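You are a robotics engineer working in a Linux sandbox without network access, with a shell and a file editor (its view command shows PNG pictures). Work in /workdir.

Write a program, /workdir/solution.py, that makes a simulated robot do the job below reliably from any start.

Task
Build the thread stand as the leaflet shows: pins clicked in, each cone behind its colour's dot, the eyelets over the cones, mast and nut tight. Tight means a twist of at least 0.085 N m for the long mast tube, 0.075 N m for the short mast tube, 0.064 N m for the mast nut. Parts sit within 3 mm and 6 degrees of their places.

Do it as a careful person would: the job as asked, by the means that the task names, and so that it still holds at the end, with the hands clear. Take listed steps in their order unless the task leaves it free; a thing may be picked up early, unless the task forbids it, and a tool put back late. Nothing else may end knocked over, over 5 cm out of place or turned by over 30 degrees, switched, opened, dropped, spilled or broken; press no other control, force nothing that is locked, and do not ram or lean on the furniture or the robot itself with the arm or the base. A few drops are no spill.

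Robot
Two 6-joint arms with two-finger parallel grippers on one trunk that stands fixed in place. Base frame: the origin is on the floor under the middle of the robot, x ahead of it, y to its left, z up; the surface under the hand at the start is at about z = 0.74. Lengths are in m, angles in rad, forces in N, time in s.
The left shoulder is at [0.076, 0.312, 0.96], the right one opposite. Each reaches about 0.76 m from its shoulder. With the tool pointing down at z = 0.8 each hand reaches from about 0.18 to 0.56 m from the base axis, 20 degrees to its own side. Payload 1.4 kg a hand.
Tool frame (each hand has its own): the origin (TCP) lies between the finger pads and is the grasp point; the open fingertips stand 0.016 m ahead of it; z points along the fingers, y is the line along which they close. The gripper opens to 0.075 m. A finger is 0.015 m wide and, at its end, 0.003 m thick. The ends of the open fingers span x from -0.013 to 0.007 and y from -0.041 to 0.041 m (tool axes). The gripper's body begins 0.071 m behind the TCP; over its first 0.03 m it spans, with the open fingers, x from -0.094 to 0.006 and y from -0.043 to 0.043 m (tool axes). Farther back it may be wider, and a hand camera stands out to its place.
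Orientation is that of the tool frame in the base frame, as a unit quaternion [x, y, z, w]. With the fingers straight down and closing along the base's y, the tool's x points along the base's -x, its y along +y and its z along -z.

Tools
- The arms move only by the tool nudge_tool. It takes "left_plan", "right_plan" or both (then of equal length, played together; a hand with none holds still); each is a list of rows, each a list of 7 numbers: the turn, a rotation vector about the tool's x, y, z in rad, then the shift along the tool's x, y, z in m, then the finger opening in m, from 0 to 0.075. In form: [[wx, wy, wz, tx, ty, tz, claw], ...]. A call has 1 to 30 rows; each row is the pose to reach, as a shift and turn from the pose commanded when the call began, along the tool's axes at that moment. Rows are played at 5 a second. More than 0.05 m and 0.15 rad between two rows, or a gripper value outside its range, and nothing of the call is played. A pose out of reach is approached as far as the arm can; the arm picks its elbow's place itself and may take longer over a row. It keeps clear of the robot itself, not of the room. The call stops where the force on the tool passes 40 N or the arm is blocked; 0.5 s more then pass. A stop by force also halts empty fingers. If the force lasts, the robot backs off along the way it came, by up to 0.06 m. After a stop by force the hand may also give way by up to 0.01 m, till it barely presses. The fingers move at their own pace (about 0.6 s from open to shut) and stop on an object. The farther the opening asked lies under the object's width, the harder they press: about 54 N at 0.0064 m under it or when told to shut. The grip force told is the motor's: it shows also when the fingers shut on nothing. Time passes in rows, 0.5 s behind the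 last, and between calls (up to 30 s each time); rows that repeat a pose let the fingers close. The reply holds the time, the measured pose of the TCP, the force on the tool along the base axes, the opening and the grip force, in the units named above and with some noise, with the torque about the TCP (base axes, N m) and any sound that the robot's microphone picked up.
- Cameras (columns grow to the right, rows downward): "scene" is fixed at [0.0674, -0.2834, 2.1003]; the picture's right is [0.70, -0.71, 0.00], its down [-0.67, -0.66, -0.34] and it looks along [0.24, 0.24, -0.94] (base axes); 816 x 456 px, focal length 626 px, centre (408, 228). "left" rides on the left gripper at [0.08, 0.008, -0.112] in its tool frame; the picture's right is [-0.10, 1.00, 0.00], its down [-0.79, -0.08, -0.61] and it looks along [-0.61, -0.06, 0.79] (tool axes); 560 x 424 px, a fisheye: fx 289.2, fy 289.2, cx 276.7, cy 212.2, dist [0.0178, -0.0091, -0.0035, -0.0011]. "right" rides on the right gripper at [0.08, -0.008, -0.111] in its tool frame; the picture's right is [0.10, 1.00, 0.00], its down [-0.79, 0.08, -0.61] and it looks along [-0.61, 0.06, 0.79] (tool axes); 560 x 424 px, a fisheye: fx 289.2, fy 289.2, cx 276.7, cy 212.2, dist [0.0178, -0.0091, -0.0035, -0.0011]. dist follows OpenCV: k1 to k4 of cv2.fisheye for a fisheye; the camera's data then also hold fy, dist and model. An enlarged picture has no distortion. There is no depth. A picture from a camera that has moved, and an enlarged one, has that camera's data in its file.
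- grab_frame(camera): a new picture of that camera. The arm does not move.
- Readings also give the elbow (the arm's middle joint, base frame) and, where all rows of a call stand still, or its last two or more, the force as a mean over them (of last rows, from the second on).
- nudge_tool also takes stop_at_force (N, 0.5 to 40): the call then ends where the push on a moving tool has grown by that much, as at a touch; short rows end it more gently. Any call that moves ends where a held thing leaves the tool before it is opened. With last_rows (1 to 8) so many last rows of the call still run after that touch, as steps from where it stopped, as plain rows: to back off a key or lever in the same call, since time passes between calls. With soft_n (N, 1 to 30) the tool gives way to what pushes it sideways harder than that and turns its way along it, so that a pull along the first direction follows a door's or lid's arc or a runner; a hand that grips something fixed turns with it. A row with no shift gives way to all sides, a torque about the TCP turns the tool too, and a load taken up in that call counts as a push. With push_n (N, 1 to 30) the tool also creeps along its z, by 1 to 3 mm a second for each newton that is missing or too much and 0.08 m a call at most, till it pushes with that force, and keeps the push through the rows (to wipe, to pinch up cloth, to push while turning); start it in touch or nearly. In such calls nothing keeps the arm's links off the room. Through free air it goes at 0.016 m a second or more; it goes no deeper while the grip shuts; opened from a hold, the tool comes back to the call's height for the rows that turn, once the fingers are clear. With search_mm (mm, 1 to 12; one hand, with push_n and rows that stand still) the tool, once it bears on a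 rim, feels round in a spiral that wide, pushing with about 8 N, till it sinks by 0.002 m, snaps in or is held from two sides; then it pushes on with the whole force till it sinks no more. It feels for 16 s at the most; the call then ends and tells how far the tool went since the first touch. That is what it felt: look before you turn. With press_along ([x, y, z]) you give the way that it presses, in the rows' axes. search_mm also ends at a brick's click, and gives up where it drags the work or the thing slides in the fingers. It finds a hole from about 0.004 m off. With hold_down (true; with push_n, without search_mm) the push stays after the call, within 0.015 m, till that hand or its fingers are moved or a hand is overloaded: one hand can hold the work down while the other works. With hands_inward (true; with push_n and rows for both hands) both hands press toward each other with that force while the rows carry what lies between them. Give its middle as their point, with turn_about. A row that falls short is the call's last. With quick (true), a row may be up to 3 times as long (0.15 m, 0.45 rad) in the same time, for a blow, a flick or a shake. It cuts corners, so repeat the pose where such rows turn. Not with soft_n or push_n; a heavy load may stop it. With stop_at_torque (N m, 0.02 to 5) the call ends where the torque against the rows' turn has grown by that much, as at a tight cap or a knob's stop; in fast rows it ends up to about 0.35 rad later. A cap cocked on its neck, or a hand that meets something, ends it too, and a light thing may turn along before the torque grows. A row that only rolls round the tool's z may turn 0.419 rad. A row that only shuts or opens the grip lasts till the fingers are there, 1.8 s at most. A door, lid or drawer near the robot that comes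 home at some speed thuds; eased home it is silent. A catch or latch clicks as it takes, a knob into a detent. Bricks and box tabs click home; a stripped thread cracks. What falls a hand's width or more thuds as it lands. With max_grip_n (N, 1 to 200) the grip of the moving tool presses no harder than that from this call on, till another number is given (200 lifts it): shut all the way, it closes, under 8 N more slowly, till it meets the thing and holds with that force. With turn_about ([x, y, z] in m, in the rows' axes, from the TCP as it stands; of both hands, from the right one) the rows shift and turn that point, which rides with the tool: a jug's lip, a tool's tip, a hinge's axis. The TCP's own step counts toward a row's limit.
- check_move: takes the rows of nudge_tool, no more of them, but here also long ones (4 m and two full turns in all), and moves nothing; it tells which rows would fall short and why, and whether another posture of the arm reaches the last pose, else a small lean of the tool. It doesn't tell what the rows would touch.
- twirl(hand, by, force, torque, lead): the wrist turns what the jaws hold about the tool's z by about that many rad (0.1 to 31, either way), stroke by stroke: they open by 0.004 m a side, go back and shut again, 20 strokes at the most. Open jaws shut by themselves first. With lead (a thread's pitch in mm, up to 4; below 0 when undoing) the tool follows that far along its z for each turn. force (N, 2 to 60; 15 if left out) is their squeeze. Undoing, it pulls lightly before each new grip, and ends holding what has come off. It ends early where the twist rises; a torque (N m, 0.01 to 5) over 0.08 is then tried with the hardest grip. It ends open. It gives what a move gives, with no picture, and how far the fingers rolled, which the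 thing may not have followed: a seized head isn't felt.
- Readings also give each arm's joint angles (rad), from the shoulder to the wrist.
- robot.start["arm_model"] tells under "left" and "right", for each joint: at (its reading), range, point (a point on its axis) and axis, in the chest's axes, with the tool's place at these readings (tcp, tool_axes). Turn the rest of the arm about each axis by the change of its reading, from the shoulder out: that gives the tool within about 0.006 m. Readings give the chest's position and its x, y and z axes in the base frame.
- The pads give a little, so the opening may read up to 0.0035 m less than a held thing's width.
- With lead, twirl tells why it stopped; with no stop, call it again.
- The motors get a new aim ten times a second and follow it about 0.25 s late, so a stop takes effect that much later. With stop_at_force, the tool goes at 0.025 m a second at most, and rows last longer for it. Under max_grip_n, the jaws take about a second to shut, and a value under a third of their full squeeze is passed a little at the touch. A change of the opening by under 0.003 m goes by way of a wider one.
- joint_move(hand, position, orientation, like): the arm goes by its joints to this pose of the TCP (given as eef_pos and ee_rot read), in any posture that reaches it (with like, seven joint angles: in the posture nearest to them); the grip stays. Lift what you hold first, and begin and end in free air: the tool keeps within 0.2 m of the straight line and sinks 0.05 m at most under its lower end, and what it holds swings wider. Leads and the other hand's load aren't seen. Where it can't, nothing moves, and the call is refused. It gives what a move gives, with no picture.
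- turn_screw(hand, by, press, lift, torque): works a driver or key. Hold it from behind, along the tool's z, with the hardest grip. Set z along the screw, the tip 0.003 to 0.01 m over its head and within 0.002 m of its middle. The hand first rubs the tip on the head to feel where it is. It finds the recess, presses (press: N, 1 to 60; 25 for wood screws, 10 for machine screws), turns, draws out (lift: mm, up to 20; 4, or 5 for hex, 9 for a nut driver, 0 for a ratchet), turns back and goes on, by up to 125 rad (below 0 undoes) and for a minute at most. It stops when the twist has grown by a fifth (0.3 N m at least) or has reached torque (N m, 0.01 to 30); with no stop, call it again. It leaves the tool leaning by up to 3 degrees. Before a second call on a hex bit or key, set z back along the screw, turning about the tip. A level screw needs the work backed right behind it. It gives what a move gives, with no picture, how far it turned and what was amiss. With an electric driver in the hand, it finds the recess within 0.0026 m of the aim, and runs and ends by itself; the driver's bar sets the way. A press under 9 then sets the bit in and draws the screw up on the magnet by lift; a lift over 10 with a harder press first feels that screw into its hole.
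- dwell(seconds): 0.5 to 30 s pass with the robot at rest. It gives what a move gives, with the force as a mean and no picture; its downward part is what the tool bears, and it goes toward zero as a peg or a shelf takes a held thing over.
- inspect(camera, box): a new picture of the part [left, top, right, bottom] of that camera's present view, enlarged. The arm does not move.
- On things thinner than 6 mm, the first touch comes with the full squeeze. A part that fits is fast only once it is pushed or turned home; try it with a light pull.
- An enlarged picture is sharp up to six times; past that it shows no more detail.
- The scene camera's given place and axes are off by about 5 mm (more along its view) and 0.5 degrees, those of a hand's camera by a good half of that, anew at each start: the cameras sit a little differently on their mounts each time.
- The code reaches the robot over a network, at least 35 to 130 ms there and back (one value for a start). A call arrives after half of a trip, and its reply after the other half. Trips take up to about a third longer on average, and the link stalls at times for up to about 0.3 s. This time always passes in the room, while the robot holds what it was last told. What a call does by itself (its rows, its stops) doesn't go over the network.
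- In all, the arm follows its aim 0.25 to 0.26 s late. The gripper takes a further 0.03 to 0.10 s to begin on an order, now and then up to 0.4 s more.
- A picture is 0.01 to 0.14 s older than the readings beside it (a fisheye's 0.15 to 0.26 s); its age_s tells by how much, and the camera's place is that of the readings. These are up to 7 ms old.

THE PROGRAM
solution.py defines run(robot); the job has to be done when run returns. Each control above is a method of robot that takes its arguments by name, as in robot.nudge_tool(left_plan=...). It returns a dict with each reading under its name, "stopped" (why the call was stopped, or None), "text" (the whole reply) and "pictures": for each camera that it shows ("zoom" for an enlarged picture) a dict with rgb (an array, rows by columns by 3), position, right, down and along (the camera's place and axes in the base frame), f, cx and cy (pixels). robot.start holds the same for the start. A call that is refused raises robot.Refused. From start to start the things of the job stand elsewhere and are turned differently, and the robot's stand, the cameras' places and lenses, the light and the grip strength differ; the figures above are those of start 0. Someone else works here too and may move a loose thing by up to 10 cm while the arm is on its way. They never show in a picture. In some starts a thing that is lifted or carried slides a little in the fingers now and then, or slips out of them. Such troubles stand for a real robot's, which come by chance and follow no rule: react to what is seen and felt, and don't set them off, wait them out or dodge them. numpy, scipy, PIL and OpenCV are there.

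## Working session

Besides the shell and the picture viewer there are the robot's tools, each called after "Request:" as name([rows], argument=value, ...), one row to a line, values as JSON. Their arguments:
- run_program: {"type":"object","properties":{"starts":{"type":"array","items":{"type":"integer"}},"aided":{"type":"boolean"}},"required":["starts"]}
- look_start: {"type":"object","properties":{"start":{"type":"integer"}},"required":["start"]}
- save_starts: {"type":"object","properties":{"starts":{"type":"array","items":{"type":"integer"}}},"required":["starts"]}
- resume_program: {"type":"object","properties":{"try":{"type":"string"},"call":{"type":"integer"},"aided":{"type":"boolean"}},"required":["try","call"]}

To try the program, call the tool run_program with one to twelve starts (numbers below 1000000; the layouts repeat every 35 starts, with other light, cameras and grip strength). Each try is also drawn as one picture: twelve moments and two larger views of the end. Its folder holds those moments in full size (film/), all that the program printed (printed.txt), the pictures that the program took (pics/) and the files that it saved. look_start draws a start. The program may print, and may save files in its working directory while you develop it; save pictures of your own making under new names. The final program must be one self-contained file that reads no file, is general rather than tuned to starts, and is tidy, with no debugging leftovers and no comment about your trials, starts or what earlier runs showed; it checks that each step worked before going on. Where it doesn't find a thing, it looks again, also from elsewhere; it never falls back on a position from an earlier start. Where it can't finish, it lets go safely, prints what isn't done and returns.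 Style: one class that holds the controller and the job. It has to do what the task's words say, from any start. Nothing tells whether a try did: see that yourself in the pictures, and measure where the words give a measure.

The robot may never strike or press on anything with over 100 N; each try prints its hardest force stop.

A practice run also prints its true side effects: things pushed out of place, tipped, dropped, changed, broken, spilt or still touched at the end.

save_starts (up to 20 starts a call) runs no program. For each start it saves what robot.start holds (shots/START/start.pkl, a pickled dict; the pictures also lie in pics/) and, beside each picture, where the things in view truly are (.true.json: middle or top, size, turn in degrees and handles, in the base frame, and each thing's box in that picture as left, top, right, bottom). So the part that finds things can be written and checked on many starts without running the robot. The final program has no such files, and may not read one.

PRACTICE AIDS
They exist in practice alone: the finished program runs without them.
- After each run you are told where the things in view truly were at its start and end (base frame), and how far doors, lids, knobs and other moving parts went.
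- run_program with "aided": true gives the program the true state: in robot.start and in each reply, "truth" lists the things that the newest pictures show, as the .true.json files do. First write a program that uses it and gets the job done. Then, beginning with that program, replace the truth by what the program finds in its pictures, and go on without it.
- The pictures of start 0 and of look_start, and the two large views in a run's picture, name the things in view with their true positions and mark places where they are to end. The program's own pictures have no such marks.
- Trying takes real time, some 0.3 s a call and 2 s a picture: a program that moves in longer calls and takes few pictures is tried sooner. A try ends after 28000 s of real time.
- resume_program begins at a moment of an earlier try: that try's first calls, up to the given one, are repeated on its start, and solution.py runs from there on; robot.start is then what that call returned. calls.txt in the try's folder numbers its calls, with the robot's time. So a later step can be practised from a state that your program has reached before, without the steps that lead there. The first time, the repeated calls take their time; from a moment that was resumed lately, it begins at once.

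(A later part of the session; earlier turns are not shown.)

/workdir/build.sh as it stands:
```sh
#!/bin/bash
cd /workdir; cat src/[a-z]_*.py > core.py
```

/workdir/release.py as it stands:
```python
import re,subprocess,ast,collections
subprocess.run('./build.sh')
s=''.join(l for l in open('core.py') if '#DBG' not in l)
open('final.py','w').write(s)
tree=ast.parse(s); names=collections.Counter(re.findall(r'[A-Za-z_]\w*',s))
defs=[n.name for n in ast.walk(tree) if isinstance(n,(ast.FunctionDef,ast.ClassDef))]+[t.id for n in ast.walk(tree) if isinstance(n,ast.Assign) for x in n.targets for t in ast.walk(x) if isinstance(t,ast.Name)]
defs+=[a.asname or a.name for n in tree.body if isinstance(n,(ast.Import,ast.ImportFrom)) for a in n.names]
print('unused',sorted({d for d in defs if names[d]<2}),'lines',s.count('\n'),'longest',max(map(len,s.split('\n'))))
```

```bash
cd /workdir; mv src src_eyelet_untested; cp -r /tmp/src_040 src; bash build.sh; python release.py; for d in runs/040_start* runs/041_start*; do cmp -s solution.py $d/solution.py && echo "$d same, slips: $(grep -c slipped $d/printed.txt), done: $(grep -c '^Done' $d/printed.txt)"; done; cmp final.py solution.py && echo release matches; grep -c "DBG\|truth\|pickle\|open(" solution.py; grep -h "borne" runs/04[01]_start*/printed.txt | awk '{print $(NF-2)}' | sort -n | sed -n '1p;$p'
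```

```text
unused ['__init__'] lines 2374 longest 150
runs/040_start600 same, slips: 1, done: 16
runs/040_start607 same, slips: 0, done: 16
runs/040_start614 same, slips: 0, done: 16
runs/040_start621 same, slips: 0, done: 16
runs/040_start628 same, slips: 1, done: 16
runs/041_start602 same, slips: 0, done: 16
runs/041_start609 same, slips: 0, done: 16
runs/041_start616 same, slips: 1, done: 16
runs/041_start623 same, slips: 3, done: 14
runs/041_start630 same, slips: 0, done: 16
release matches
0
0.15
0.35
```

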